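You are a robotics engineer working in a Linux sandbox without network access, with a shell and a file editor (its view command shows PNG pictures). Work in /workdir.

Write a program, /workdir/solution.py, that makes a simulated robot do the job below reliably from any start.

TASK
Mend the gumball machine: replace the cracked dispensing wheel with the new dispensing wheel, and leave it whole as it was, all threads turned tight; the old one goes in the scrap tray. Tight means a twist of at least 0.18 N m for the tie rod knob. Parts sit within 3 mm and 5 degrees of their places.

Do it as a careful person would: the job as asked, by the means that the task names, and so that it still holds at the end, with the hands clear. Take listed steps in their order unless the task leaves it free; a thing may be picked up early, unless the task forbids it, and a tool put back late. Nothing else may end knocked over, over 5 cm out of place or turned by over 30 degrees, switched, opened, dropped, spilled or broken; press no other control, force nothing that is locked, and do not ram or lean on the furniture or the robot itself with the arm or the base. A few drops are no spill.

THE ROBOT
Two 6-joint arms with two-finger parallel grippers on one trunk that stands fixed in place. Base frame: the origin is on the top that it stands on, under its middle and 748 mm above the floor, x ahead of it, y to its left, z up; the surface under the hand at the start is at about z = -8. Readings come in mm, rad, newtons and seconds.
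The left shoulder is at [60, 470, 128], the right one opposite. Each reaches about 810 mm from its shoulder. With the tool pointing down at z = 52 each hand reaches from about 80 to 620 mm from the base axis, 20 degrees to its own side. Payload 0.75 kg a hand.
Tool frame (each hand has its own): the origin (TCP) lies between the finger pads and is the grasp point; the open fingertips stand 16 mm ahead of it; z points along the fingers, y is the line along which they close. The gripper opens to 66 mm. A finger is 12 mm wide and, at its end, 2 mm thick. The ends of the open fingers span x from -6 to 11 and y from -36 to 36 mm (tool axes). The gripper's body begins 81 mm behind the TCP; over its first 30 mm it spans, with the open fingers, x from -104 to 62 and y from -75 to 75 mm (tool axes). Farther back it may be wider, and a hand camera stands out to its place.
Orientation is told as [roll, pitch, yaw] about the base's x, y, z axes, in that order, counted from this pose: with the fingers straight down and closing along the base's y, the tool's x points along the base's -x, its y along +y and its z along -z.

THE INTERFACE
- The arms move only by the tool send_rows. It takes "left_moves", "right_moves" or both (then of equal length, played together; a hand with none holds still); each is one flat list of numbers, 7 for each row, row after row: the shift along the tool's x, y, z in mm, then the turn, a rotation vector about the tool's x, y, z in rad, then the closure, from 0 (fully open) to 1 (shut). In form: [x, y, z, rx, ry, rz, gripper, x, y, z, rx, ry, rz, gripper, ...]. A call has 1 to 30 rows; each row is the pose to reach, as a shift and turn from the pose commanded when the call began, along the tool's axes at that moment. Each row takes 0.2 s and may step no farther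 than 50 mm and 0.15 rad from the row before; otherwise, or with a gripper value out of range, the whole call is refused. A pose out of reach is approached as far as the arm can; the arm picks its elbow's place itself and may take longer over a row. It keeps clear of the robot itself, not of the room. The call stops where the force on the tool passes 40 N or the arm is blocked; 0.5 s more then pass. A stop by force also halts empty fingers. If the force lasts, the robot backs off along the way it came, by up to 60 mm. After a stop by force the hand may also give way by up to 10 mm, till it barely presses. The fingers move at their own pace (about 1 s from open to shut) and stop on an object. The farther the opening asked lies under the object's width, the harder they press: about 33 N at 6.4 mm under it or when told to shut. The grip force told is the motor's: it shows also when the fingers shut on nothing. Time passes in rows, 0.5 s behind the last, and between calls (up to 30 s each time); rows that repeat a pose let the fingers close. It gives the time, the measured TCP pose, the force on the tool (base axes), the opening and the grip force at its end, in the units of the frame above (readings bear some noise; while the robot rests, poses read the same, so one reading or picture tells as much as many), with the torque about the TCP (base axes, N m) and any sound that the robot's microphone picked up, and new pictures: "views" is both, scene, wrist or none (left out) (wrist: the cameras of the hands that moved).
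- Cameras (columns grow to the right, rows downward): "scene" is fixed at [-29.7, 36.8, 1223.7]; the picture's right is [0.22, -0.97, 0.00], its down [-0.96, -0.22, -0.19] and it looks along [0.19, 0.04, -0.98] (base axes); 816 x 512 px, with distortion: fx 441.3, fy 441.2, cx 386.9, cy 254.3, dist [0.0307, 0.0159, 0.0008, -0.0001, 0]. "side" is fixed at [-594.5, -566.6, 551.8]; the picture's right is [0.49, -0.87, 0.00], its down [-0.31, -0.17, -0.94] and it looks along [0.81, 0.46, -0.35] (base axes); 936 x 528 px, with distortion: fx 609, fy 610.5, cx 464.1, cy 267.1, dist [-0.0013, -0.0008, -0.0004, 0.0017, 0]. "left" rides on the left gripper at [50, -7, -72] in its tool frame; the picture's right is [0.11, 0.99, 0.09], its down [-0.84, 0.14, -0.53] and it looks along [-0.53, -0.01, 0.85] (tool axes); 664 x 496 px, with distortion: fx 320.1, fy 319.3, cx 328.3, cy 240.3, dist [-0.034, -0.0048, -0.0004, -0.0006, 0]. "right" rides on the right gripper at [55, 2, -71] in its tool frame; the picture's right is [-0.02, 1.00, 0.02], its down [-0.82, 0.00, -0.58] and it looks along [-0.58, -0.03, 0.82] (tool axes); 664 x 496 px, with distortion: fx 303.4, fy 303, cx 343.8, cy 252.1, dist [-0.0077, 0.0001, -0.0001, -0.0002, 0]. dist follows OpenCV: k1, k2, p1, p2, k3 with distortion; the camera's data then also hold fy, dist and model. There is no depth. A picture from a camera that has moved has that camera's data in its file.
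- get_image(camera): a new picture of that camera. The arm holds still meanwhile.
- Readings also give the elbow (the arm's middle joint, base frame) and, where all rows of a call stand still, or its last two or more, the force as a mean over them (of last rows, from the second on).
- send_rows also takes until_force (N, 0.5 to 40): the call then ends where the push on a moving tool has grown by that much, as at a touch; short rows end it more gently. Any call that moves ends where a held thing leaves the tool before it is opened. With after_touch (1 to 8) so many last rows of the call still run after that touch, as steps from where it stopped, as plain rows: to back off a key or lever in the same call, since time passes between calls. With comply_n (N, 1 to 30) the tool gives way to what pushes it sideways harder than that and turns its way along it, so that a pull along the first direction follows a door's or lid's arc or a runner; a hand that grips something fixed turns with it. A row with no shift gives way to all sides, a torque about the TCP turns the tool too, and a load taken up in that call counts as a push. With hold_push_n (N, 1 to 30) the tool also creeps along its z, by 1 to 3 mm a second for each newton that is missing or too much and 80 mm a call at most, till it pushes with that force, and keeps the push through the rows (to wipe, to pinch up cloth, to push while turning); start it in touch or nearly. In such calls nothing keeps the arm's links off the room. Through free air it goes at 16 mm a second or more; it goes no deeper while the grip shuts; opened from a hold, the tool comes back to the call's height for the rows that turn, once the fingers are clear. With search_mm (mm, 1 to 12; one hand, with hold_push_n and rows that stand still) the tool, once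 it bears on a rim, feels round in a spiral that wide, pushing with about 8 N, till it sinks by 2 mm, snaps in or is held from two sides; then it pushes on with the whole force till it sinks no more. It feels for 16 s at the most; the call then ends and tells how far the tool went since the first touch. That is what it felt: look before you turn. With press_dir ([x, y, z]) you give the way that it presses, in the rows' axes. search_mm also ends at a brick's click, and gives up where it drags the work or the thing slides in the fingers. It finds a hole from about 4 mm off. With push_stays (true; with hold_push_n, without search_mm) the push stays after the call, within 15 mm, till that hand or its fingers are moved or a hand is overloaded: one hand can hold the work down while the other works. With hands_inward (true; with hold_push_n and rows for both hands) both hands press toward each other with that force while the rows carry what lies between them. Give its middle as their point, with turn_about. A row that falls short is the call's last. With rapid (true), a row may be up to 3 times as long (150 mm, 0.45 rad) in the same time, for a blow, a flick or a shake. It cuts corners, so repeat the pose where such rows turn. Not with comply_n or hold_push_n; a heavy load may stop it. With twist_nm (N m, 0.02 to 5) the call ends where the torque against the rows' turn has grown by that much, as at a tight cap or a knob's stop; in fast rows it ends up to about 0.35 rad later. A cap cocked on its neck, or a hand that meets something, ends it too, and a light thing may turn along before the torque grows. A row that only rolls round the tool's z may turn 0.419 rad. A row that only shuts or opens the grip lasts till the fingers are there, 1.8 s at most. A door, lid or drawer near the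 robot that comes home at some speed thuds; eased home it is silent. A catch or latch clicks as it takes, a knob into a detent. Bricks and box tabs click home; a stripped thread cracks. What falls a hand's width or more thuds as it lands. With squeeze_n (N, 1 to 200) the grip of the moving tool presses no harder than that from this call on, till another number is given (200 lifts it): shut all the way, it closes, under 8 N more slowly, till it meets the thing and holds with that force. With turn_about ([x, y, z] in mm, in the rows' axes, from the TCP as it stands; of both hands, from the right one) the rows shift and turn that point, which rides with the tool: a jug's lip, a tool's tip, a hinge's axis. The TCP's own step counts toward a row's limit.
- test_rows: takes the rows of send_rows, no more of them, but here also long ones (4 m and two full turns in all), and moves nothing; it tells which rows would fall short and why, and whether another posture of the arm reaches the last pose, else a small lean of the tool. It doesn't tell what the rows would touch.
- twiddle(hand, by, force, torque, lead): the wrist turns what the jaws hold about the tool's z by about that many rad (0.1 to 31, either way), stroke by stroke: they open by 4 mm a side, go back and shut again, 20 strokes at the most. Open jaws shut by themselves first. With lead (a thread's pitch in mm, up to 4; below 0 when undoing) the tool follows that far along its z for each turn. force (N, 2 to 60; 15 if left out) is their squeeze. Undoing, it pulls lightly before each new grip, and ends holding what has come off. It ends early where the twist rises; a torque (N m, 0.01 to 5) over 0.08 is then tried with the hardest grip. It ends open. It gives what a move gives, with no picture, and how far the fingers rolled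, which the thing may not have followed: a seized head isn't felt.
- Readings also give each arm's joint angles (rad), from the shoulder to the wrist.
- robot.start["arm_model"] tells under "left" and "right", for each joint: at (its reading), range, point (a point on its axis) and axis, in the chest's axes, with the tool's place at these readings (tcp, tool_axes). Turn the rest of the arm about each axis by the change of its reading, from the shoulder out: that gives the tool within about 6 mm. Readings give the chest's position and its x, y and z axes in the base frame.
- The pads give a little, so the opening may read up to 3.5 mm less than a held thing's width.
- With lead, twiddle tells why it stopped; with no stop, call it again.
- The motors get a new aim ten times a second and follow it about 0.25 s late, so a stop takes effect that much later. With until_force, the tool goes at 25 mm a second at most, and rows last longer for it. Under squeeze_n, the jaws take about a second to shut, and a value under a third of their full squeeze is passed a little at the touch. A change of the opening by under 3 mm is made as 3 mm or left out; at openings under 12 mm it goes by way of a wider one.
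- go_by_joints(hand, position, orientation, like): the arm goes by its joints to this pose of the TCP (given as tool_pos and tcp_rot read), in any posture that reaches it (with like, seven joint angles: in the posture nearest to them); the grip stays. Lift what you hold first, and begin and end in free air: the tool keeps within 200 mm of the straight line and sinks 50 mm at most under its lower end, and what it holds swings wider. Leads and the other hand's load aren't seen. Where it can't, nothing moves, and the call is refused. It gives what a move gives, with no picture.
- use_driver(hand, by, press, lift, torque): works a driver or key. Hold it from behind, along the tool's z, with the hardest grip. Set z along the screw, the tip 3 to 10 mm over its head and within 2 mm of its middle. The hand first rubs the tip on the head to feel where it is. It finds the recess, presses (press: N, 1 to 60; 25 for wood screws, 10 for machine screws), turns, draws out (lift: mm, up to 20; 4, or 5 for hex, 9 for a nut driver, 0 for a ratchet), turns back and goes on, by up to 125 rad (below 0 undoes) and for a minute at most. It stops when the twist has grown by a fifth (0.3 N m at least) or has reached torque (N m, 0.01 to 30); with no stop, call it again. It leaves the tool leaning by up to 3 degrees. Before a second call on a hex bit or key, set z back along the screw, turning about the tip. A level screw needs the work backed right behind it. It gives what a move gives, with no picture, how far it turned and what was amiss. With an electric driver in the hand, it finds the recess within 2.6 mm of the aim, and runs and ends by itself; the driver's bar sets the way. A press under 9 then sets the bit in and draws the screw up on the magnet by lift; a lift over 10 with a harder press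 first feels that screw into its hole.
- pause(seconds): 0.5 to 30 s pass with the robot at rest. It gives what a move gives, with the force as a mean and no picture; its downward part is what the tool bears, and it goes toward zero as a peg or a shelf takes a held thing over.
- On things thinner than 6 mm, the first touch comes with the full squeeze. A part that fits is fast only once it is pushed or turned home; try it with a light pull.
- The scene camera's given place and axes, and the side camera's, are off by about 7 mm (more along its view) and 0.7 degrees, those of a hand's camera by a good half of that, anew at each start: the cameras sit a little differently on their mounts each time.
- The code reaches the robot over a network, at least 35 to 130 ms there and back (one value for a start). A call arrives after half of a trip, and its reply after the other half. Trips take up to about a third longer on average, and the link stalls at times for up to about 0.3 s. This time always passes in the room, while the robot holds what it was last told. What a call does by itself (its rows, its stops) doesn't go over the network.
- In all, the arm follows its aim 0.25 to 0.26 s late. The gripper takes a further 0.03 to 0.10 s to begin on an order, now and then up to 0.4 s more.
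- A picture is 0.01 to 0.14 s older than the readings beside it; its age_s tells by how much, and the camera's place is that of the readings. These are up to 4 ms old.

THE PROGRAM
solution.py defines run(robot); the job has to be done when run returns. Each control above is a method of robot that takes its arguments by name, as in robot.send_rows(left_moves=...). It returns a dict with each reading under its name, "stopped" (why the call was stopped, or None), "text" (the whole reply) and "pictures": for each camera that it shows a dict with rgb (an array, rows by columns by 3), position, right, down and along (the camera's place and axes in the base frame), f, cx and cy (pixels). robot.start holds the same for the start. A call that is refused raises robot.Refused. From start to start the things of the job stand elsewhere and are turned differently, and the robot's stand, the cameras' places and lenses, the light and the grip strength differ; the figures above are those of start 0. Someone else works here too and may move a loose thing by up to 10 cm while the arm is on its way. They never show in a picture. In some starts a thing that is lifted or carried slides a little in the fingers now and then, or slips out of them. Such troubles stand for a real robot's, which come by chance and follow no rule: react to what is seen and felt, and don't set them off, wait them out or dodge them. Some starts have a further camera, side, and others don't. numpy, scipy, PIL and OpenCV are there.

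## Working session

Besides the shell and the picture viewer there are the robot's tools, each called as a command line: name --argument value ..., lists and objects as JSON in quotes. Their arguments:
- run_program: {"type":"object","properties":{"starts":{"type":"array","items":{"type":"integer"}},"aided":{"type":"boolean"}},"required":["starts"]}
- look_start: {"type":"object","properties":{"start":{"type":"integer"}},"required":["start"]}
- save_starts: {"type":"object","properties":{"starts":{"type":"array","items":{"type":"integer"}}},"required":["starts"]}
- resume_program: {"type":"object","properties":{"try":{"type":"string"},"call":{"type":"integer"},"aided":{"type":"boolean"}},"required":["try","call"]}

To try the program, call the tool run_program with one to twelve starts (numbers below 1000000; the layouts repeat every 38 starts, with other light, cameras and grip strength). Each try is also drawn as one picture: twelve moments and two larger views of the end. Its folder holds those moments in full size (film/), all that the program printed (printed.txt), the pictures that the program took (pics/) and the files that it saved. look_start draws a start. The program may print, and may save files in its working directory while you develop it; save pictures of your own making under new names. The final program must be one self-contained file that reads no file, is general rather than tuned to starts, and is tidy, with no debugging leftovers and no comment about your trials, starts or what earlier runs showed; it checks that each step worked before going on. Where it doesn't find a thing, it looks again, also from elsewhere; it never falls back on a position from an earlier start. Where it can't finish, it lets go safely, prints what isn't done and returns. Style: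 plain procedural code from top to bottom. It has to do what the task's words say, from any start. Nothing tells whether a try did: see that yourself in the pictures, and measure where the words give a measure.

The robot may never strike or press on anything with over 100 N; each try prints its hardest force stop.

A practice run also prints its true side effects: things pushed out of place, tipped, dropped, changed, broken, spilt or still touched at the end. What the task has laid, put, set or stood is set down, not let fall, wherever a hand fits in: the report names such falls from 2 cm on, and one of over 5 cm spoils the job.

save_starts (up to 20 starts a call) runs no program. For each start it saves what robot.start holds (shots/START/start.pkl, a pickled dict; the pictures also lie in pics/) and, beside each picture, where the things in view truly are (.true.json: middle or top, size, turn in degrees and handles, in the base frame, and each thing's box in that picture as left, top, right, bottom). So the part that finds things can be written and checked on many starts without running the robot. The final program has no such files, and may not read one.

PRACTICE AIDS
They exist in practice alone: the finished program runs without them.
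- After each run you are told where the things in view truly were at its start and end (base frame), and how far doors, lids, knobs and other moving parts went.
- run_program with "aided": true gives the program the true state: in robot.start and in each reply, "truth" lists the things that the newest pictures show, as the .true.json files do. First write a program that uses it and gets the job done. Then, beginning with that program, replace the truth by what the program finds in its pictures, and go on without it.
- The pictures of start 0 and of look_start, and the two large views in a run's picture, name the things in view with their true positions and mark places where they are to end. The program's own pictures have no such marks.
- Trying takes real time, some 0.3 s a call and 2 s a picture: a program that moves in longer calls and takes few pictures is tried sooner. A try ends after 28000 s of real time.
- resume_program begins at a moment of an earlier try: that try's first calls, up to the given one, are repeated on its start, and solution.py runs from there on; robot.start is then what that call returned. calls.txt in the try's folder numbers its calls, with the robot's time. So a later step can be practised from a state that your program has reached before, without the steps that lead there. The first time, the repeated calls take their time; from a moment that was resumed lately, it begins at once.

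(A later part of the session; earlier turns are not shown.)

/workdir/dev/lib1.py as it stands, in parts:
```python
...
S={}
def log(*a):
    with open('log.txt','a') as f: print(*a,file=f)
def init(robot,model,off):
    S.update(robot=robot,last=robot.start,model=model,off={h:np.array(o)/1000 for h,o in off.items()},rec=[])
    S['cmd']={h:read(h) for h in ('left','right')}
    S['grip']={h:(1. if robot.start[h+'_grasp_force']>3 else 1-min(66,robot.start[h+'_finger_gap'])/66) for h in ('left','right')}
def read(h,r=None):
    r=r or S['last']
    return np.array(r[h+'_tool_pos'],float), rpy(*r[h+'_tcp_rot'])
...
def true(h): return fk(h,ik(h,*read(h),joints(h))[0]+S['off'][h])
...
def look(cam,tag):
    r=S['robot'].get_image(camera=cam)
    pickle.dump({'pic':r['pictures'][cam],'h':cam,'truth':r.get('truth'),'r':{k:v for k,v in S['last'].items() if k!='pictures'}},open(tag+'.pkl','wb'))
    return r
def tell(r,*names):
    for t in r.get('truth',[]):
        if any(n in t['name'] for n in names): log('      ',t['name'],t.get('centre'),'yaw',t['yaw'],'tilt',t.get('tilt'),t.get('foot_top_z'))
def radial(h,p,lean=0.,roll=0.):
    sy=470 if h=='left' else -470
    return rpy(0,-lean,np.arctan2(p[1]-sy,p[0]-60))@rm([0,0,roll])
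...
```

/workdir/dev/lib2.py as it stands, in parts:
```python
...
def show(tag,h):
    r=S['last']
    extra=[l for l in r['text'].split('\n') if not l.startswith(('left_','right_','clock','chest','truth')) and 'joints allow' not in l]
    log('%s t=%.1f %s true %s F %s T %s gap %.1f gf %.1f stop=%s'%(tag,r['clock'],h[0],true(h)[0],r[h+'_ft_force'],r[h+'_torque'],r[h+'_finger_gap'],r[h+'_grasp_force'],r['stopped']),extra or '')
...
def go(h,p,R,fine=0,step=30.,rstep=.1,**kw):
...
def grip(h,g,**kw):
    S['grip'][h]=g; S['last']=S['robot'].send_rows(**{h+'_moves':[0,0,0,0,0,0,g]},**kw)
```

View /workdir/pics/c.png

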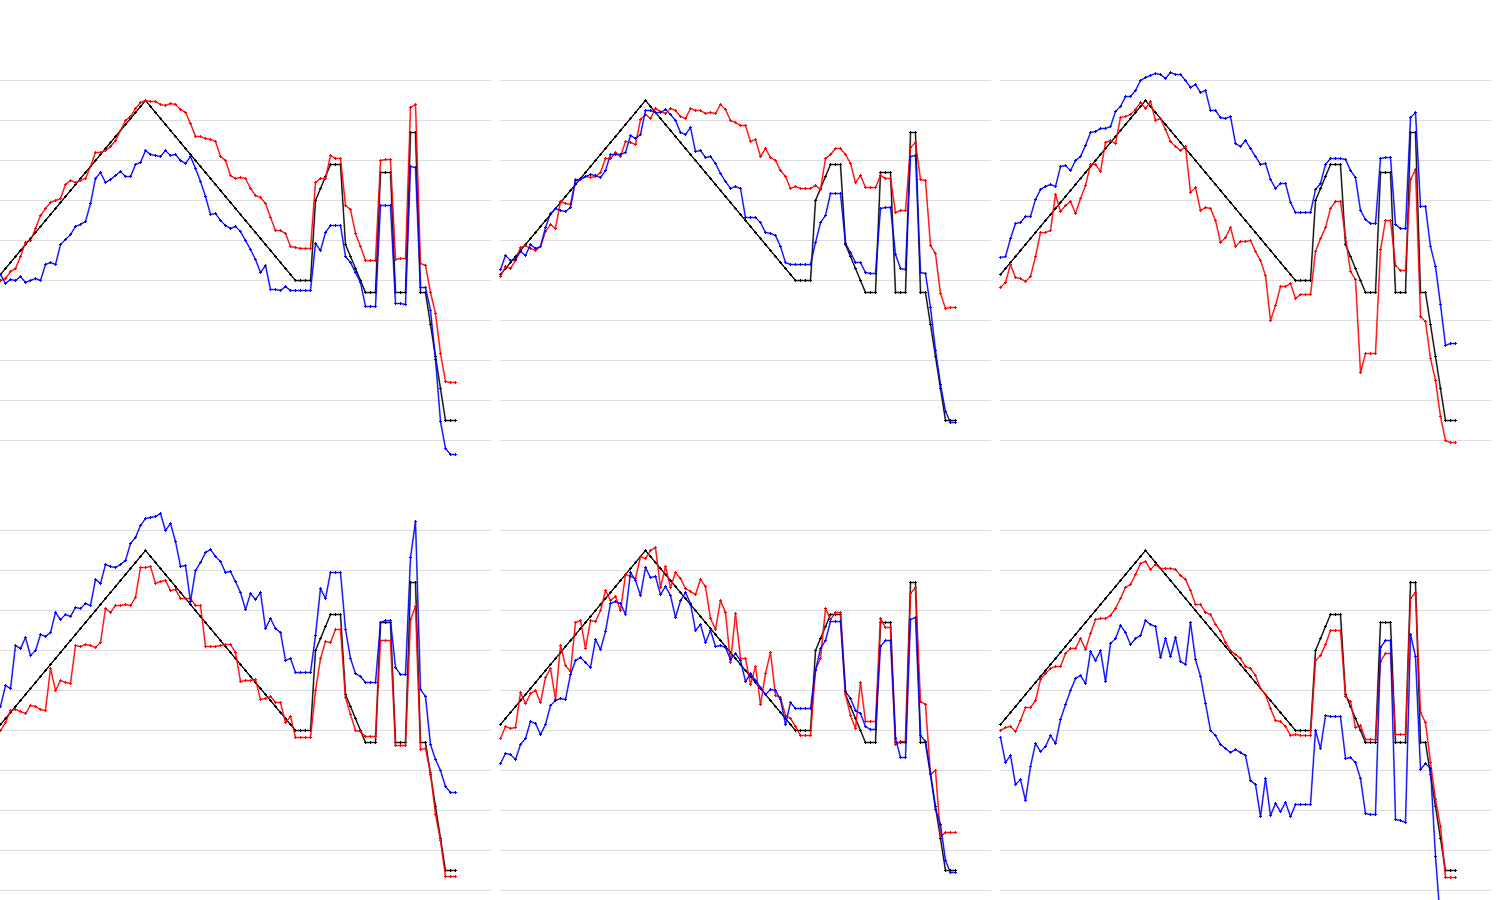

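```bash
cd /workdir
cat > dev/e6.py <<'E'
OFF0={'left':[43.4,8.6,4.2,-78.9,-33.8,-19.2],'right':[-10,-1.8,4.8,19.8,7.5,-25.4]}
def roll(h,a,dz=0,step=.3,**kw):
    n=int(np.ceil(abs(a)/step)); out=[]
    for i in range(1,n+1): out+=[0,0,dz*i/n,0,0,a*i/n,S['grip'][h]]
    S['last']=S['robot'].send_rows(**{h+'_moves':[float(x) for x in out]},**kw); return S['last']
def run(robot):
    init(robot,robot.start['arm_model'],OFF0)
    h='left'; p=np.array([180,220,250.]); go(h,p,radial(h,p,.7)); 
    h='right'; K=np.array([196,-27,261.]); R=radial(h,K,0,1.5)
    go(h,K+[-10,-40,50],R); go(h,K+[0,0,30],R); grip(h,.2)
    for i in range(9):
        go(h,K,R,1,step=8); show('at',h)
        grip(h,1.); show('shut',h)
        roll(h,-3.,-2); show('rolled',h)
        tell(look('left','t%d'%i),'rod','body')
        grip(h,.2); roll(h,3.,2); K[2]+=.5
E
cat dev/lib1.py dev/lib2.py dev/e6.py > solution.py
```

```text
(no output)
```

run_program --starts '[0]' --aided true

```text
start 0: the program ran to its end; ended at 92 s after 67 calls; force stops 0; side effects: the hand isn't clear of gum lid; picture: runs/008_start0/film.png
truly, at the start (base frame, mm): new dispensing wheel middle [32.0, -213.0, 9.0], turned -104.0 degrees; machine globe middle [196.0, -27.0, 161.0], turned -96.0 degrees; machine lid middle [196.0, -27.0, 227.0], turned -96.0 degrees; tie rod knob middle [196.0, -27.0, 186.0], turned -96.0 degrees; cracked dispensing wheel middle [196.0, -27.0, 102.0], turned -96.0 degrees; gum scrap top [213.0, -340.0, -4.0], turned -79.0 degrees; scrap tray middle [213.0, -340.0, 9.0], turned -79.0 degrees; machine leaflet middle [538.0, -232.0, 117.0], turned -98.0 degrees
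truly, at the end (base frame, mm): new dispensing wheel middle [32.0, -213.0, 9.0], turned -104.0 degrees; machine globe middle [196.0, -27.0, 161.0], turned -96.0 degrees; machine lid middle [196.0, -28.0, 227.0], turned -96.0 degrees; tie rod knob middle [196.0, -27.0, 191.0], turned 9.0 degrees; cracked dispensing wheel middle [196.0, -27.0, 102.0], turned -96.0 degrees; gum scrap top [213.0, -340.0, -4.0], turned -79.0 degrees; machine body middle [191.0, -27.0, 57.0], turned -96.0 degrees; scrap tray middle [213.0, -340.0, 9.0], turned -79.0 degrees; machine leaflet middle [538.0, -232.0, 117.0], turned -98.0 degrees
```

```bash
cd /workdir && grep -v fine $(ls -d runs/* | tail -1)/log.txt | sed 's/stop=None//'
```

```text
at t=10.4 r true [194.7 -26.5 259.9] F [2.2, 7.8, 3.1] T [-0.03, 0.06, -0.06] gap 53.0 gf 0.0  
shut t=11.5 r true [194.4 -27.2 260.4] F [0.4, 6.6, 0.7] T [-0.25, 0.09, 0.03] gap 30.0 gf 32.9  
rolled t=14.1 r true [196.6 -28.  261. ] F [-1.7, -4.1, -11.3] T [0.02, -0.06, -0.1] gap 30.0 gf 32.3  
       tie rod knob [196.0, -28.0, 187.0] yaw 75.0 tilt 0 [110.0, 264.0]
       machine body [191.0, -27.0, 57.0] yaw -96.0 tilt 0 [-8.0, 122.0]
at t=19.4 r true [195.6 -26.1 264.5] F [0.6, 4.0, 1.6] T [0.08, -0.01, -0.06] gap 53.0 gf 0.1  
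shut t=20.7 r true [195.  -27.  262.7] F [0.9, 4.8, 2.5] T [-0.09, 0.04, -0.05] gap 30.0 gf 33.2  
rolled t=23.2 r true [196.3 -27.8 263.3] F [0.8, -0.1, -5.5] T [-0.17, 0.23, -0.11] gap 30.0 gf 32.9  
       tie rod knob [196.0, -27.0, 187.0] yaw -113.0 tilt 0 [110.0, 264.0]
       machine body [191.0, -27.0, 57.0] yaw -96.0 tilt 0 [-8.0, 122.0]
at t=29.2 r true [196.6 -26.8 262.5] F [-2.2, -7.2, -3.7] T [0.03, -0.04, -0.09] gap 53.0 gf 0.0  
shut t=30.4 r true [196.5 -27.3 262.1] F [-3.4, -8.6, 0.4] T [0.38, -0.11, -0.05] gap 30.0 gf 33.4  
rolled t=33.2 r true [195.4 -26.8 262.6] F [-3.9, -8.3, -2.4] T [0.31, -0.11, -0.11] gap 30.0 gf 32.9  
       tie rod knob [196.0, -27.0, 188.0] yaw 59.0 tilt 0 [111.0, 265.0]
       machine body [191.0, -27.0, 57.0] yaw -96.0 tilt 0 [-8.0, 122.0]
at t=38.7 r true [195.5 -28.2 263.3] F [0.3, -0.7, -2.3] T [0.05, 0.01, -0.01] gap 53.0 gf 0.1  
shut t=39.8 r true [195.5 -27.5 265. ] F [1.5, 2.1, -1.0] T [-0.25, 0.04, -0.08] gap 30.0 gf 32.9  
rolled t=42.4 r true [195.4 -27.3 265.3] F [1.8, 5.5, -0.6] T [-0.4, 0.27, -0.07] gap 30.0 gf 33.5  
       tie rod knob [196.0, -27.0, 188.0] yaw -129.0 tilt 0 [111.0, 265.0]
       machine body [191.0, -27.0, 57.0] yaw -96.0 tilt 0 [-8.0, 122.0]
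at t=47.9 r true [196.  -29.8 261.9] F [-1.4, -2.8, -1.9] T [-0.05, -0.01, -0.03] gap 53.0 gf 0.1  
shut t=49.0 r true [196.3 -27.4 261.6] F [-1.6, -3.0, -0.4] T [-0.12, -0.06, -0.03] gap 30.0 gf 33.0  
rolled t=51.6 r true [195.2 -27.  261.9] F [-0.7, 0.8, -0.1] T [-0.21, 0.2, -0.06] gap 30.0 gf 33.4  
       tie rod knob [196.0, -27.0, 189.0] yaw 42.0 tilt 0 [112.0, 266.0]
       machine body [191.0, -27.0, 57.0] yaw -96.0 tilt 0 [-8.0, 122.0]
at t=56.9 r true [195.9 -28.  263.7] F [0.0, -2.1, -1.4] T [0.0, 0.05, -0.04] gap 53.0 gf 0.1  
shut t=58.1 r true [196.1 -27.2 264.4] F [0.5, 2.5, 0.2] T [-0.32, 0.14, -0.06] gap 30.0 gf 33.3  
rolled t=60.7 r true [195.1 -27.1 264.9] F [-0.9, -3.8, 0.0] T [0.1, 0.15, -0.08] gap 30.0 gf 32.9  
       tie rod knob [196.0, -27.0, 189.0] yaw -146.0 tilt 0 [112.0, 266.0]
       machine body [191.0, -27.0, 57.0] yaw -96.0 tilt 0 [-8.0, 122.0]
at t=66.1 r true [195.9 -27.1 261.2] F [-0.8, -1.6, -1.6] T [0.0, -0.06, -0.06] gap 53.0 gf 0.2  
shut t=67.3 r true [195.8 -27.1 261.9] F [-1.1, -4.9, -0.6] T [0.14, -0.2, -0.05] gap 30.0 gf 32.4  
rolled t=69.9 r true [195.7 -27.1 262.7] F [-2.2, -4.1, -1.5] T [0.01, 0.05, -0.08] gap 30.0 gf 33.5  
       tie rod knob [196.0, -27.0, 190.0] yaw 26.0 tilt 0 [113.0, 267.0]
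       machine body [191.0, -27.0, 57.0] yaw -96.0 tilt 0 [-8.0, 122.0]
at t=75.4 r true [195.5 -27.5 263.4] F [-0.9, -3.8, -3.5] T [0.01, -0.04, -0.06] gap 53.0 gf 0.1  
shut t=76.6 r true [195.5 -27.2 263.8] F [1.2, 0.3, 0.0] T [-0.07, 0.02, -0.02] gap 30.0 gf 32.5  
rolled t=79.2 r true [195.7 -27.3 264.3] F [-1.5, -6.7, -6.0] T [0.09, -0.03, -0.06] gap 30.0 gf 33.1  
       tie rod knob [196.0, -27.0, 190.0] yaw -162.0 tilt 0 [113.0, 267.0]
       machine body [191.0, -27.0, 57.0] yaw -96.0 tilt 0 [-8.0, 122.0]
at t=84.6 r true [195.1 -29.9 264.9] F [-1.9, -3.4, -3.1] T [0.06, 0.0, -0.06] gap 53.0 gf 0.1  
shut t=85.8 r true [195.7 -28.9 265.9] F [-1.2, -2.0, -1.0] T [-0.15, 0.02, -0.08] gap 30.0 gf 33.4  
rolled t=88.4 r true [195.3 -28.2 266.6] F [-2.5, -2.9, -7.3] T [0.1, 0.02, -0.1] gap 30.0 gf 33.1  
       tie rod knob [196.0, -28.0, 191.0] yaw 9.0 tilt 0 [114.0, 268.0]
       machine body [191.0, -27.0, 58.0] yaw -96.0 tilt 0 [-8.0, 123.0]
```

```bash
cd /workdir && python3 -c "
import pickle
print('MODEL0=',pickle.load(open('shots/0/start.pkl','rb'))['arm_model'])" > dev/model0.py; sed -n '1,5p' dev/e6.py >> dev/model0.py; cat > dev/e7.py <<'E'
def run(robot):
    import os; log(os.getcwd(), os.path.exists('/workdir/shots'), os.listdir('.'))
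    init(robot,MODEL0,OFF0)
    h='right'; K=np.array([196,-27,266.]); R=radial(h,K,0,1.5); S['grip'][h]=.2
    for i in range(9):
        go(h,K,R,1,step=8)
        grip(h,1.); show('shut',h)
        roll(h,-3.,-1.5); show('rolled',h)
        tell(look('left','t%d'%i),'rod')
        grip(h,.2); show('open',h); roll(h,3.,1.5); K[2]+=.4
E
cat dev/lib1.py dev/lib2.py dev/model0.py dev/e7.py > solution.py
```

```text
(no output)
```

resume_program --try "008_start0" --call 67 --aided true

```text
start 0: the program ran to its end; ended at 178 s after 63 calls; force stops 0; side effects: the hand isn't clear of gum lid; picture: runs/009_start0/film.png
truly, at the start (base frame, mm): new dispensing wheel middle [32.0, -213.0, 9.0], turned -104.0 degrees; machine globe middle [196.0, -27.0, 161.0], turned -96.0 degrees; machine lid middle [196.0, -27.0, 227.0], turned -96.0 degrees; tie rod knob middle [196.0, -27.0, 186.0], turned -96.0 degrees; cracked dispensing wheel middle [196.0, -27.0, 102.0], turned -96.0 degrees; gum scrap top [213.0, -340.0, -4.0], turned -79.0 degrees; scrap tray middle [213.0, -340.0, 9.0], turned -79.0 degrees; machine leaflet middle [538.0, -232.0, 117.0], turned -98.0 degrees
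truly, at the end (base frame, mm): new dispensing wheel middle [32.0, -213.0, 9.0], turned -104.0 degrees; machine globe middle [195.0, -30.0, 161.0], turned -96.0 degrees; machine lid middle [196.0, -29.0, 227.0], turned -96.0 degrees; tie rod knob middle [196.0, -29.0, 194.0], turned 94.0 degrees; cracked dispensing wheel middle [196.0, -30.0, 102.0], turned -96.0 degrees; gum scrap top [213.0, -340.0, -4.0], turned -79.0 degrees; machine body middle [190.0, -29.0, 57.0], turned -96.0 degrees; scrap tray middle [213.0, -340.0, 9.0], turned -79.0 degrees; machine leaflet middle [538.0, -232.0, 117.0], turned -98.0 degrees
```

```bash
cd /workdir && ls -d runs/* | tail -1; grep -v fine $(ls -d runs/* | tail -1)/log.txt | sed 's/stop=None//' | cut -c1-400
```

```text
runs/009_start0
/workdir/runs/009_start0 True ['.link', 'solution.py', 'printed.txt']
shut t=95.3 r true [195.6 -26.5 266.8] F [-2.3, -7.1, 1.0] T [0.39, -0.15, -0.1] gap 29.6 gf 32.8  
rolled t=97.9 r true [196.2 -27.2 266.9] F [-3.4, -4.1, -3.2] T [-0.46, 0.22, -0.08] gap 30.0 gf 32.9  
       tie rod knob [196.0, -27.0, 191.0] yaw -179.0 tilt 0 [114.0, 268.0]
open t=99.0 r true [196.5 -26.7 267.9] F [-1.6, -5.8, -4.0] T [-0.01, 0.03, 0.0] gap 53.0 gf 0.1  
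shut t=104.3 r true [195.4 -27.3 265.8] F [-0.1, -0.6, 0.4] T [-0.12, 0.01, -0.08] gap 30.0 gf 32.8  
rolled t=106.9 r true [195.9 -27.1 266.4] F [-0.9, -7.9, -13.2] T [0.37, -0.09, -0.09] gap 30.0 gf 33.5  
       tie rod knob [196.0, -27.0, 192.0] yaw -8.0 tilt 0 [115.0, 269.0]
open t=108.2 r true [195.7 -27.6 268.5] F [-0.7, -1.7, -2.9] T [0.05, -0.04, -0.07] gap 53.0 gf 0.1  
shut t=113.6 r true [196.8 -28.3 267. ] F [-1.5, 0.6, -2.6] T [-0.2, -0.01, -0.04] gap 30.0 gf 32.5  
rolled t=116.2 r true [194.7 -27.8 267.7] F [-1.3, 0.5, -5.5] T [-0.21, 0.23, -0.05] gap 30.0 gf 33.2  
       tie rod knob [196.0, -28.0, 193.0] yaw 165.0 tilt 0 [116.0, 270.0]
open t=117.5 r true [196.1 -28.9 267.4] F [-0.3, 0.2, -0.9] T [0.08, 0.0, -0.01] gap 53.0 gf 0.0  
shut t=123.0 r true [195.4 -27.1 266. ] F [0.2, 1.3, 0.7] T [-0.18, 0.04, -0.07] gap 30.0 gf 33.2  
rolled t=125.7 r true [196.1 -27.3 266.6] F [-0.3, -0.8, 1.5] T [-0.19, 0.28, -0.09] gap 30.0 gf 33.4  
       tie rod knob [196.0, -27.0, 193.0] yaw -24.0 tilt 0 [116.0, 270.0]
open t=127.5 r true [195.7 -28.7 267.2] F [-2.2, -5.2, -3.7] T [0.05, -0.01, 0.02] gap 53.0 gf 0.0  
shut t=132.9 r true [196.2 -27.3 269. ] F [0.3, 1.8, 8.3] T [-0.24, 0.15, -0.01] gap 30.0 gf 33.4  
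rolled t=135.5 r true [195.4 -27.1 269.5] F [-3.6, -5.5, -5.0] T [-0.15, 0.14, -0.1] gap 30.0 gf 32.7  
       tie rod knob [196.0, -27.0, 193.0] yaw 148.0 tilt 0 [116.0, 270.0]
open t=136.8 r true [196.2 -26.4 269.4] F [-0.9, -2.3, -0.4] T [-0.03, 0.07, -0.06] gap 53.0 gf 0.1  
shut t=142.3 r true [195.5 -27.  268.5] F [-0.6, 0.1, 0.7] T [0.11, 0.01, -0.06] gap 30.0 gf 33.1  
rolled t=145.0 r true [194.5 -29.  270.4] F [0.4, 3.1, 0.0] T [-0.04, -0.04, -0.07] gap 30.0 gf 32.8  
       tie rod knob [195.0, -28.0, 195.0] yaw -48.0 tilt 1 [118.0, 272.0]
open t=146.2 r true [194.7 -28.4 270.1] F [1.6, 3.8, 1.0] T [-0.07, -0.01, -0.09] gap 53.0 gf 0.0  
shut t=151.8 r true [196.6 -28.8 268.8] F [-0.8, -6.4, -0.4] T [0.0, 0.05, 0.08] gap 30.0 gf 32.6  
rolled t=154.3 r true [193.8 -28.  269.7] F [-2.2, -3.8, -2.0] T [-0.07, -0.03, -0.07] gap 30.0 gf 33.2  
       tie rod knob [196.0, -28.0, 195.0] yaw 122.0 tilt 1 [118.0, 272.0]
open t=156.1 r true [193.  -28.6 269.7] F [-1.1, -3.6, -2.4] T [-0.06, -0.07, -0.01] gap 53.0 gf 0.0  
shut t=161.5 r true [198.6 -29.4 269.4] F [1.2, 3.5, 7.7] T [-0.14, 0.12, 0.0] gap 30.0 gf 33.1  
rolled t=164.1 r true [192.  -27.7 270.3] F [-2.8, -1.8, 0.4] T [0.05, -0.04, -0.06] gap 30.0 gf 33.4  
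       tie rod knob [195.0, -29.0, 194.0] yaw -64.0 tilt 1 [117.0, 271.0]
open t=165.3 r true [194.6 -27.  270. ] F [-0.5, 2.4, 1.3] T [-0.05, 0.04, -0.03] gap 53.0 gf 0.0  
shut t=171.1 r true [198.2 -28.9 269.9] F [0.4, -2.3, 0.6] T [0.03, 0.03, 0.0] gap 30.0 gf 32.7  
rolled t=173.7 r true [194.9 -28.  272.3] F [0.2, 1.2, 1.5] T [-0.19, 0.04, -0.02] gap 30.0 gf 33.4  
       tie rod knob [198.0, -28.0, 196.0] yaw 109.0 tilt 1 [119.0, 273.0]
open t=174.9 r true [195.1 -27.5 272.4] F [-1.0, -2.5, -1.8] T [0.0, 0.08, -0.01] gap 53.0 gf 0.1  
```

```bash
cd /workdir
cat > dev/e8.py <<'E'
def run(robot):
    init(robot,MODEL0,OFF0)
    h='right'; S['grip'][h]=0; K=np.array([195.5,-29,268.])
    go(h,K+[-10,-30,45],true(h)[1]); p=np.array([150,-200,250.]); go(h,p+[0,0,60],radial(h,p,.7)); go(h,p,radial(h,p,.7))
    h='left'
    for i,(p,l) in enumerate((([200,270,200],0),([190,290,120],.5),([200,270,100],0),([200,200,200],.5))):
        go(h,p,radial(h,p,l)); look(h,'block%d'%i)
    R=radial(h,K,.8); G=K+[0,0,-6]-R[:,2]*5
    go(h,G-R[:,2]*120,R); look(h,'k0'); go(h,G-R[:,2]*50,R,1); look(h,'k1'); go(h,G,R,3,step=8); show('at',h); look(h,'k2')
    grip(h,1.); show('shut',h); tell(look(h,'k3'),'rod'); look('right','k3r')
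    p,R=true(h)
    for i,dz in enumerate((30,90,140)):
        go(h,p+[0,0,dz],R,step=6); show('up',h); tell(look(h,'r%d'%i),'rod','lid')
    look('right','r3r')
    p=np.array([205,262,330.]); go(h,[200,100,400],radial(h,[200,100],.8));go(h,p,radial(h,p,.8)); p[2]=220; go(h,p,radial(h,p,.8)); show('over',h); tell(look(h,'r4'),'rod')
    h='right'; R=radial(h,K,.5); G=np.array([195.5,-29,237.])-R[:,2]*8
    go(h,G-R[:,2]*110,R); look(h,'l0'); go(h,G-R[:,2]*45,R,1); look(h,'l1'); go(h,G,R,3,step=8); show('at',h); look(h,'l2')
    grip(h,1.); show('shut',h); tell(look(h,'l3'),'lid'); p,R=true(h)
    for i,dz in enumerate((20,50)):
        go(h,p+[0,0,dz],R,step=6); show('up',h); tell(look(h,'l%d'%(i+4)),'globe','lid')
    p=np.array([215,-180,290.]); R=radial(h,p,.5); go(h,p,R); p[2]=45; go(h,p,R); tell(look(h,'l6'),'lid')
    for z in (35,30,25,20,15):
        p[2]=z; go(h,p,R,step=3); show('down',h)
    tell(look(h,'l7'),'lid'); grip(h,0); p,R=true(h); go(h,p-R[:,2]*45,R); tell(look(h,'l8'),'lid'); p[2]=290; go(h,p,R)
    R=radial(h,K,.5); G=np.array([195.5,-29,222.])
    go(h,G-R[:,2]*110,R); look(h,'g0'); go(h,G-R[:,2]*50,R); look(h,'g1'); go(h,G+[0,0,45],radial(h,K,0)); look(h,'g2')
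    R=radial(h,K,.9); go(h,G-R[:,2]*80,R); look(h,'g3')
E
cat dev/lib1.py dev/lib2.py dev/model0.py dev/e8.py > solution.py; tail -1 runs/009_start0/calls.txt
```

```text
130 177.5 s send_rows
```

resume_program --try "009_start0" --call 130 --aided true

```text
start 0: the program ran to its end; ended at 250 s after 72 calls; force stops 0; side effects: gum rod is still touched; picture: runs/010_start0/film.png
truly, at the start (base frame, mm): new dispensing wheel middle [32.0, -213.0, 9.0], turned -104.0 degrees; machine globe middle [196.0, -27.0, 161.0], turned -96.0 degrees; machine lid middle [196.0, -27.0, 227.0], turned -96.0 degrees; tie rod knob middle [196.0, -27.0, 186.0], turned -96.0 degrees; cracked dispensing wheel middle [196.0, -27.0, 102.0], turned -96.0 degrees; gum scrap top [213.0, -340.0, -4.0], turned -79.0 degrees; scrap tray middle [213.0, -340.0, 9.0], turned -79.0 degrees; machine leaflet middle [538.0, -232.0, 117.0], turned -98.0 degrees
truly, at the end (base frame, mm): new dispensing wheel middle [32.0, -213.0, 9.0], turned -104.0 degrees; machine globe middle [196.0, -30.0, 161.0], turned -96.0 degrees; machine lid middle [220.0, -171.0, 6.0], turned -104.0 degrees; tie rod knob middle [204.0, 260.0, 147.0], turned 114.0 degrees; cracked dispensing wheel middle [196.0, -29.0, 102.0], turned -96.0 degrees; gum scrap top [213.0, -340.0, -4.0], turned -79.0 degrees; machine body middle [190.0, -29.0, 57.0], turned -96.0 degrees; scrap tray middle [213.0, -340.0, 9.0], turned -79.0 degrees; machine leaflet middle [538.0, -232.0, 117.0], turned -98.0 degrees
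```

```bash
cd /workdir && ls -d runs/* | tail -1; grep -v fine $(ls -d runs/* | tail -1)/log.txt | sed 's/stop=None//' | cut -c1-400 | head -50
```

```text
runs/010_start0
at t=200.3 l true [195.6 -25.2 264.9] F [0.8, -1.9, 1.9] T [-0.08, 0.07, 0.07] gap 65.9 gf 0.2  
shut t=201.8 l true [191.1 -26.7 265.1] F [1.1, -2.6, 0.5] T [-0.03, 0.0, 0.01] gap 30.0 gf 33.2  
       tie rod knob [196.0, -29.0, 194.0] yaw 94.0 tilt 0 [117.0, 271.0]
up t=203.6 l true [192.5 -26.2 291.9] F [-0.4, 2.2, -4.5] T [-0.08, 0.06, -0.02] gap 30.0 gf 33.6  
       machine lid [196.0, -29.0, 227.0] yaw -96.0 tilt 0 [213.0, 241.0]
       tie rod knob [197.0, -30.0, 221.0] yaw 94.0 tilt 1 [143.0, 298.0]
up t=206.5 l true [193.4 -25.1 354.8] F [-1.5, 6.4, -5.3] T [-0.05, 0.04, -0.03] gap 30.0 gf 33.3  
       machine lid [197.0, -30.0, 227.0] yaw -96.0 tilt 0 [213.0, 241.0]
       tie rod knob [198.0, -29.0, 284.0] yaw 94.0 tilt 1 [206.0, 361.0]
up t=209.0 l true [191.5 -26.9 406.1] F [-2.4, 6.4, -7.0] T [-0.06, -0.03, 0.06] gap 30.0 gf 32.3  
       machine lid [197.0, -31.0, 227.0] yaw -96.0 tilt 0 [213.0, 241.0]
       tie rod knob [196.0, -32.0, 335.0] yaw 94.0 tilt 2 [257.0, 412.0]
over t=213.9 l true [204.  264.4 217.2] F [-1.1, -1.5, 1.4] T [0.07, 0.08, 0.03] gap 30.0 gf 33.7  
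       tie rod knob [204.0, 259.0, 148.0] yaw 114.0 tilt 2 [70.0, 225.0]
at t=222.1 r true [194.8 -33.  244.3] F [0.2, -0.6, -2.6] T [0.08, -0.02, -0.04] gap 65.9 gf 0.0  
shut t=223.4 r true [194.7 -32.9 244.5] F [-1.1, -0.2, 0.1] T [0.05, -0.07, -0.09] gap 37.4 gf 33.5  
       machine lid [196.0, -31.0, 227.0] yaw -96.0 tilt 0 [213.0, 242.0]
up t=224.9 r true [194.3 -33.7 262.7] F [-0.5, -1.2, -3.0] T [0.05, 0.01, -0.02] gap 37.4 gf 33.2  
       machine globe [196.0, -30.0, 161.0] yaw -96.0 tilt 0 [101.0, 222.0]
       machine lid [196.0, -32.0, 246.0] yaw -96.0 tilt 0 [231.0, 260.0]
up t=227.0 r true [194.8 -33.3 295.5] F [-1.6, -4.6, -3.1] T [-0.04, 0.03, 0.05] gap 37.4 gf 33.0  
       machine globe [196.0, -30.0, 161.0] yaw -96.0 tilt 0 [101.0, 222.0]
       machine lid [196.0, -32.0, 278.0] yaw -96.0 tilt 0 [264.0, 292.0]
       machine lid [217.0, -176.0, 28.0] yaw -107.0 tilt 0 [13.0, 42.0]
down t=232.6 r true [ 214.2 -180.3   35.1] F [1.3, 0.5, 1.4] T [-0.12, 0.06, 0.01] gap 37.4 gf 33.4  
down t=233.6 r true [ 212.9 -178.9   29.7] F [-0.1, 1.0, 1.5] T [-0.07, 0.06, 0.03] gap 37.4 gf 33.0  
down t=234.5 r true [ 214.3 -180.    24.8] F [-1.1, 0.4, 3.3] T [-0.13, 0.04, 0.0] gap 37.4 gf 33.0  
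down t=235.5 r true [ 217.4 -177.6   24. ] F [-0.9, -1.2, 10.8] T [-0.06, 0.23, -0.01] gap 37.4 gf 33.1  
down t=237.1 r true [ 219.  -175.4   23.2] F [-4.2, -7.8, 22.9] T [-0.11, 0.21, 0.03] gap 37.1 gf 32.8  
       machine lid [220.0, -172.0, 6.0] yaw -104.0 tilt 0 [-8.0, 20.0]
       machine lid [220.0, -171.0, 6.0] yaw -104.0 tilt 0 [-8.0, 20.0]
```

```bash
cd /workdir && cat > pm.py <<'E'
import sys,pickle
from PIL import Image, ImageDraw
# usage: pm.py folder cols width crop tags...
d,cols,w,crop=sys.argv[1],int(sys.argv[2]),int(sys.argv[3]),sys.argv[4]; fs=sys.argv[5:]
box=tuple(map(int,crop.split(','))) if ',' in crop else (0,0,664,496)
h=w*(box[3]-box[1])//(box[2]-box[0])
W=Image.new('RGB',(w*cols,h*((len(fs)+cols-1)//cols)))
for i,f in enumerate(fs):
    im=Image.fromarray(pickle.load(open(f'runs/{d}/{f}.pkl','rb'))['pic']['rgb']).crop(box).resize((w,h),Image.LANCZOS)
    ImageDraw.Draw(im).text((2,2),f,fill=(255,255,0)); W.paste(im,((i%cols)*w,(i//cols)*h))
W.save('pics/c.png')
E
python3 pm.py 010_start0 4 440 130,0,560,380 block1 block2 k1 k3 r2 r3r r4 l1 l3 l5 l6 l8 g0 g1 g2 g3
```

```text
(no output)
```

View /workdir/pics/c.png

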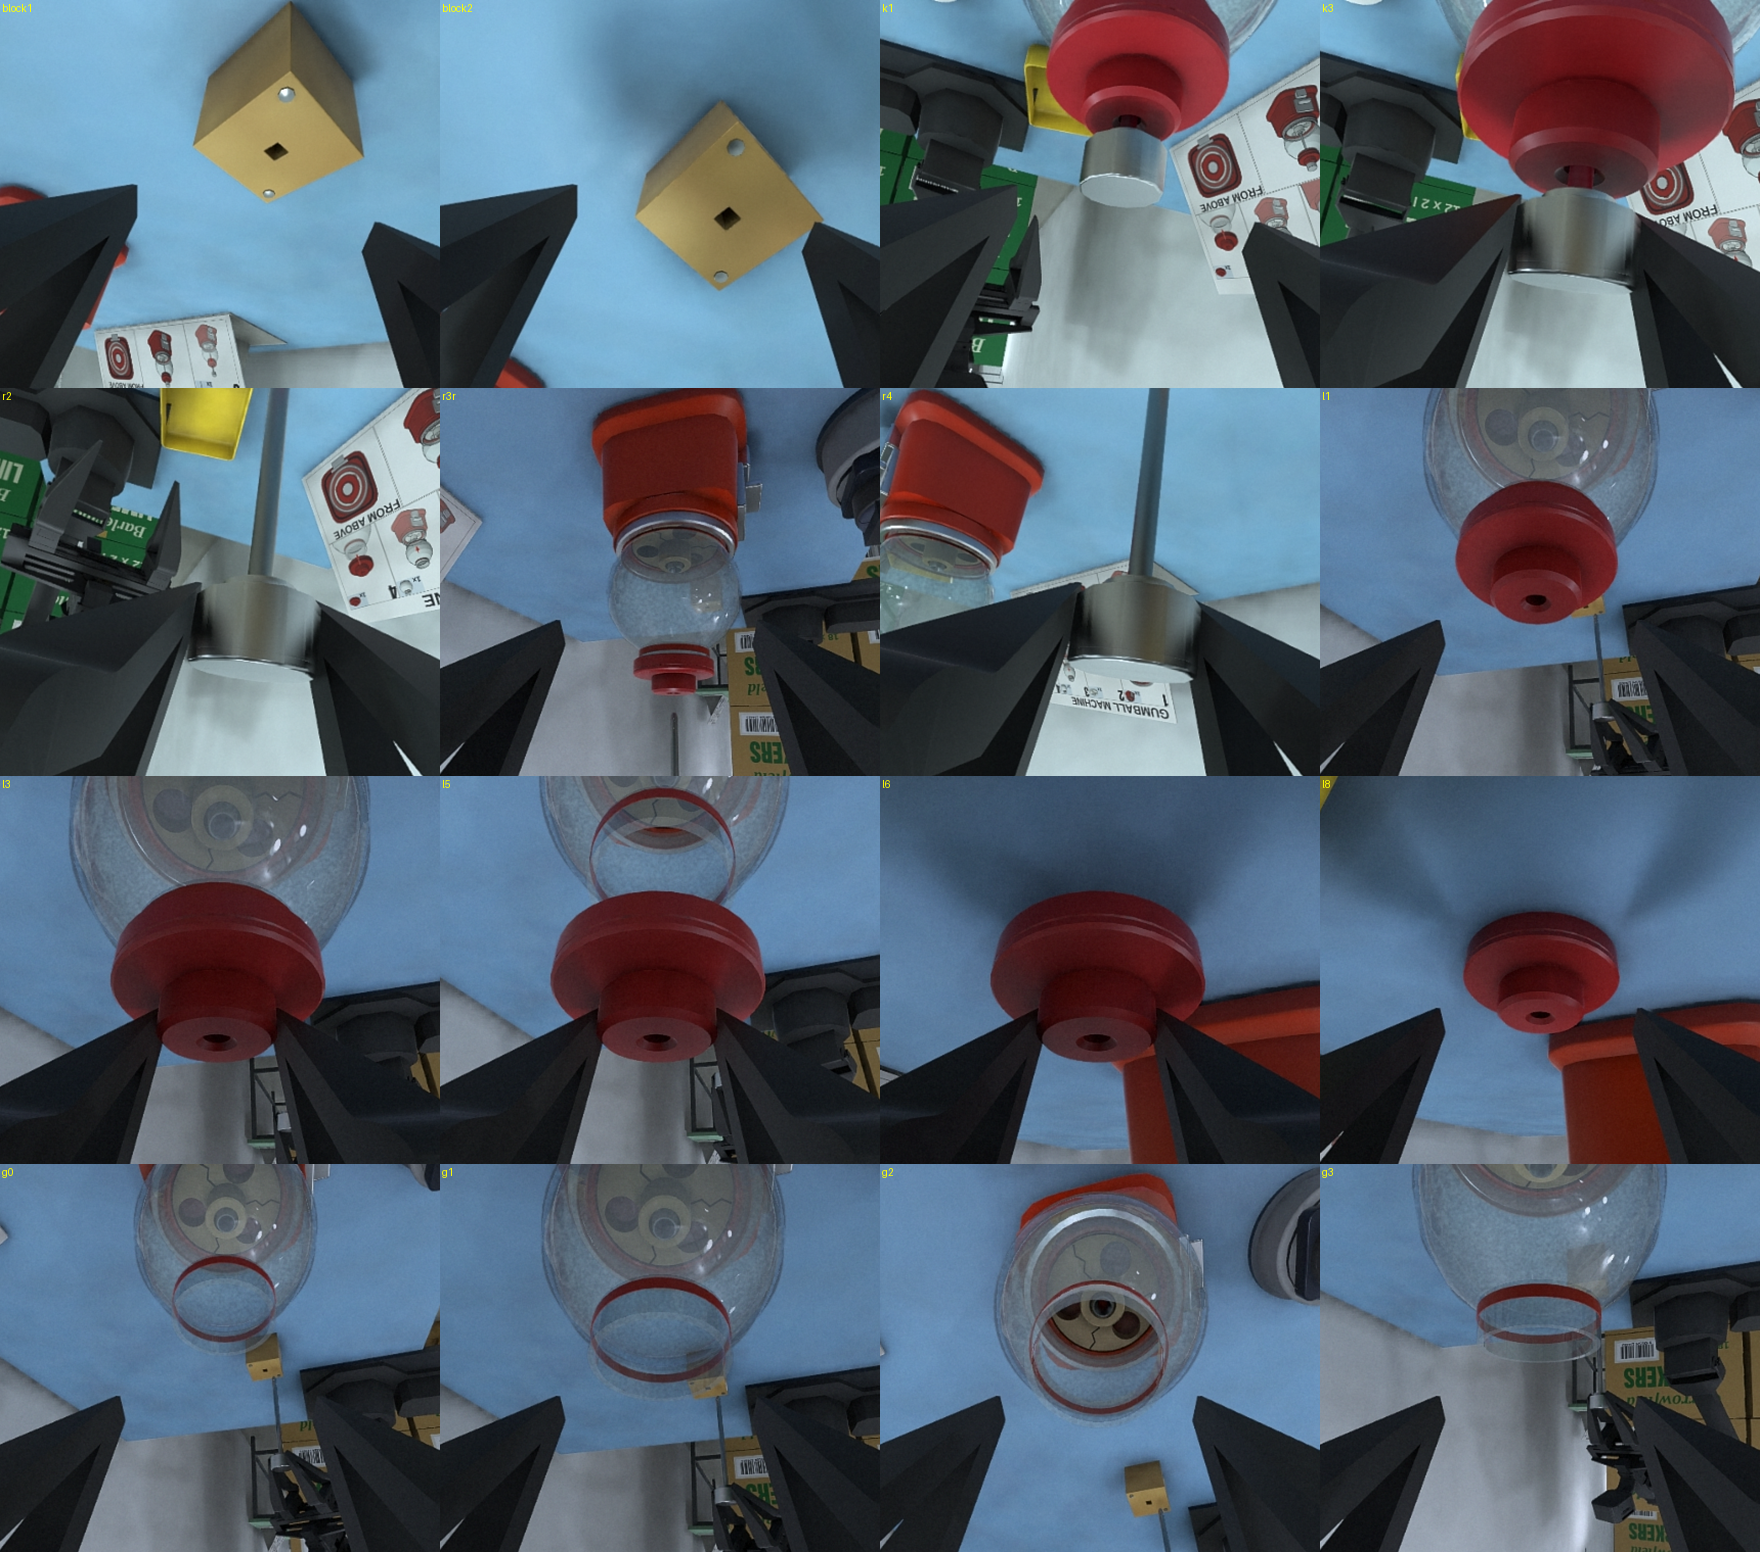

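```bash
cd /workdir
python3 - <<'E'
exec(open('dev/lib1.py').read())
from PIL import Image
A=[]
for s in range(40):
    d=pickle.load(open(f'shots/{s}/start.pkl','rb'))
    for h in ('left','right'):
        p,R=read(h,d); c=d['pictures'][h]; a=R.T@c['along']; r=R.T@c['right']
        A.append([*(R.T@(c['position']-p)),np.degrees(np.arctan2(-a[0],a[2])),np.degrees(a[1]),np.degrees(r[0]),c['f'],c['cx'],c['cy'],c['dist'][0]*100,*c['rgb'].shape[:2]])
A=np.array(A); print(A.mean(0),A.std(0),A.min(0),A.max(0),sep='\n')
W=Image.new('RGB',(1500,1000))
for i,(s,h) in enumerate(((0,'left'),(2,'left'),(7,'left'),(16,'left'))):
    g=(255*(np.array(Image.open(f'shots/{s}/pics/000_{h}.png'))/255.)**.6).astype(np.uint8)
    W.paste(Image.fromarray(g).crop((60,130,604,496)).resize((750,500),Image.LANCZOS),((i%2)*750,(i//2)*500))
W.save('pics/c.png')
E
```

```text
[ 50.4   0.6 -69.8  35.    0.    0.  284.3 332.7 247.9  -3.2 496.  664. ]
[ 3.2  5.3  1.7  3.   3.   4.7 23.8  9.3  7.1  2.3  0.   0. ]
[ 44.6  -9.  -73.5  29.9  -5.5  -8.8 228.3 312.1 233.1  -7.2 496.  664. ]
[ 57.5  10.2 -66.1  39.9   5.6   9.4 336.6 351.9 262.9   0.6 496.  664. ]
```

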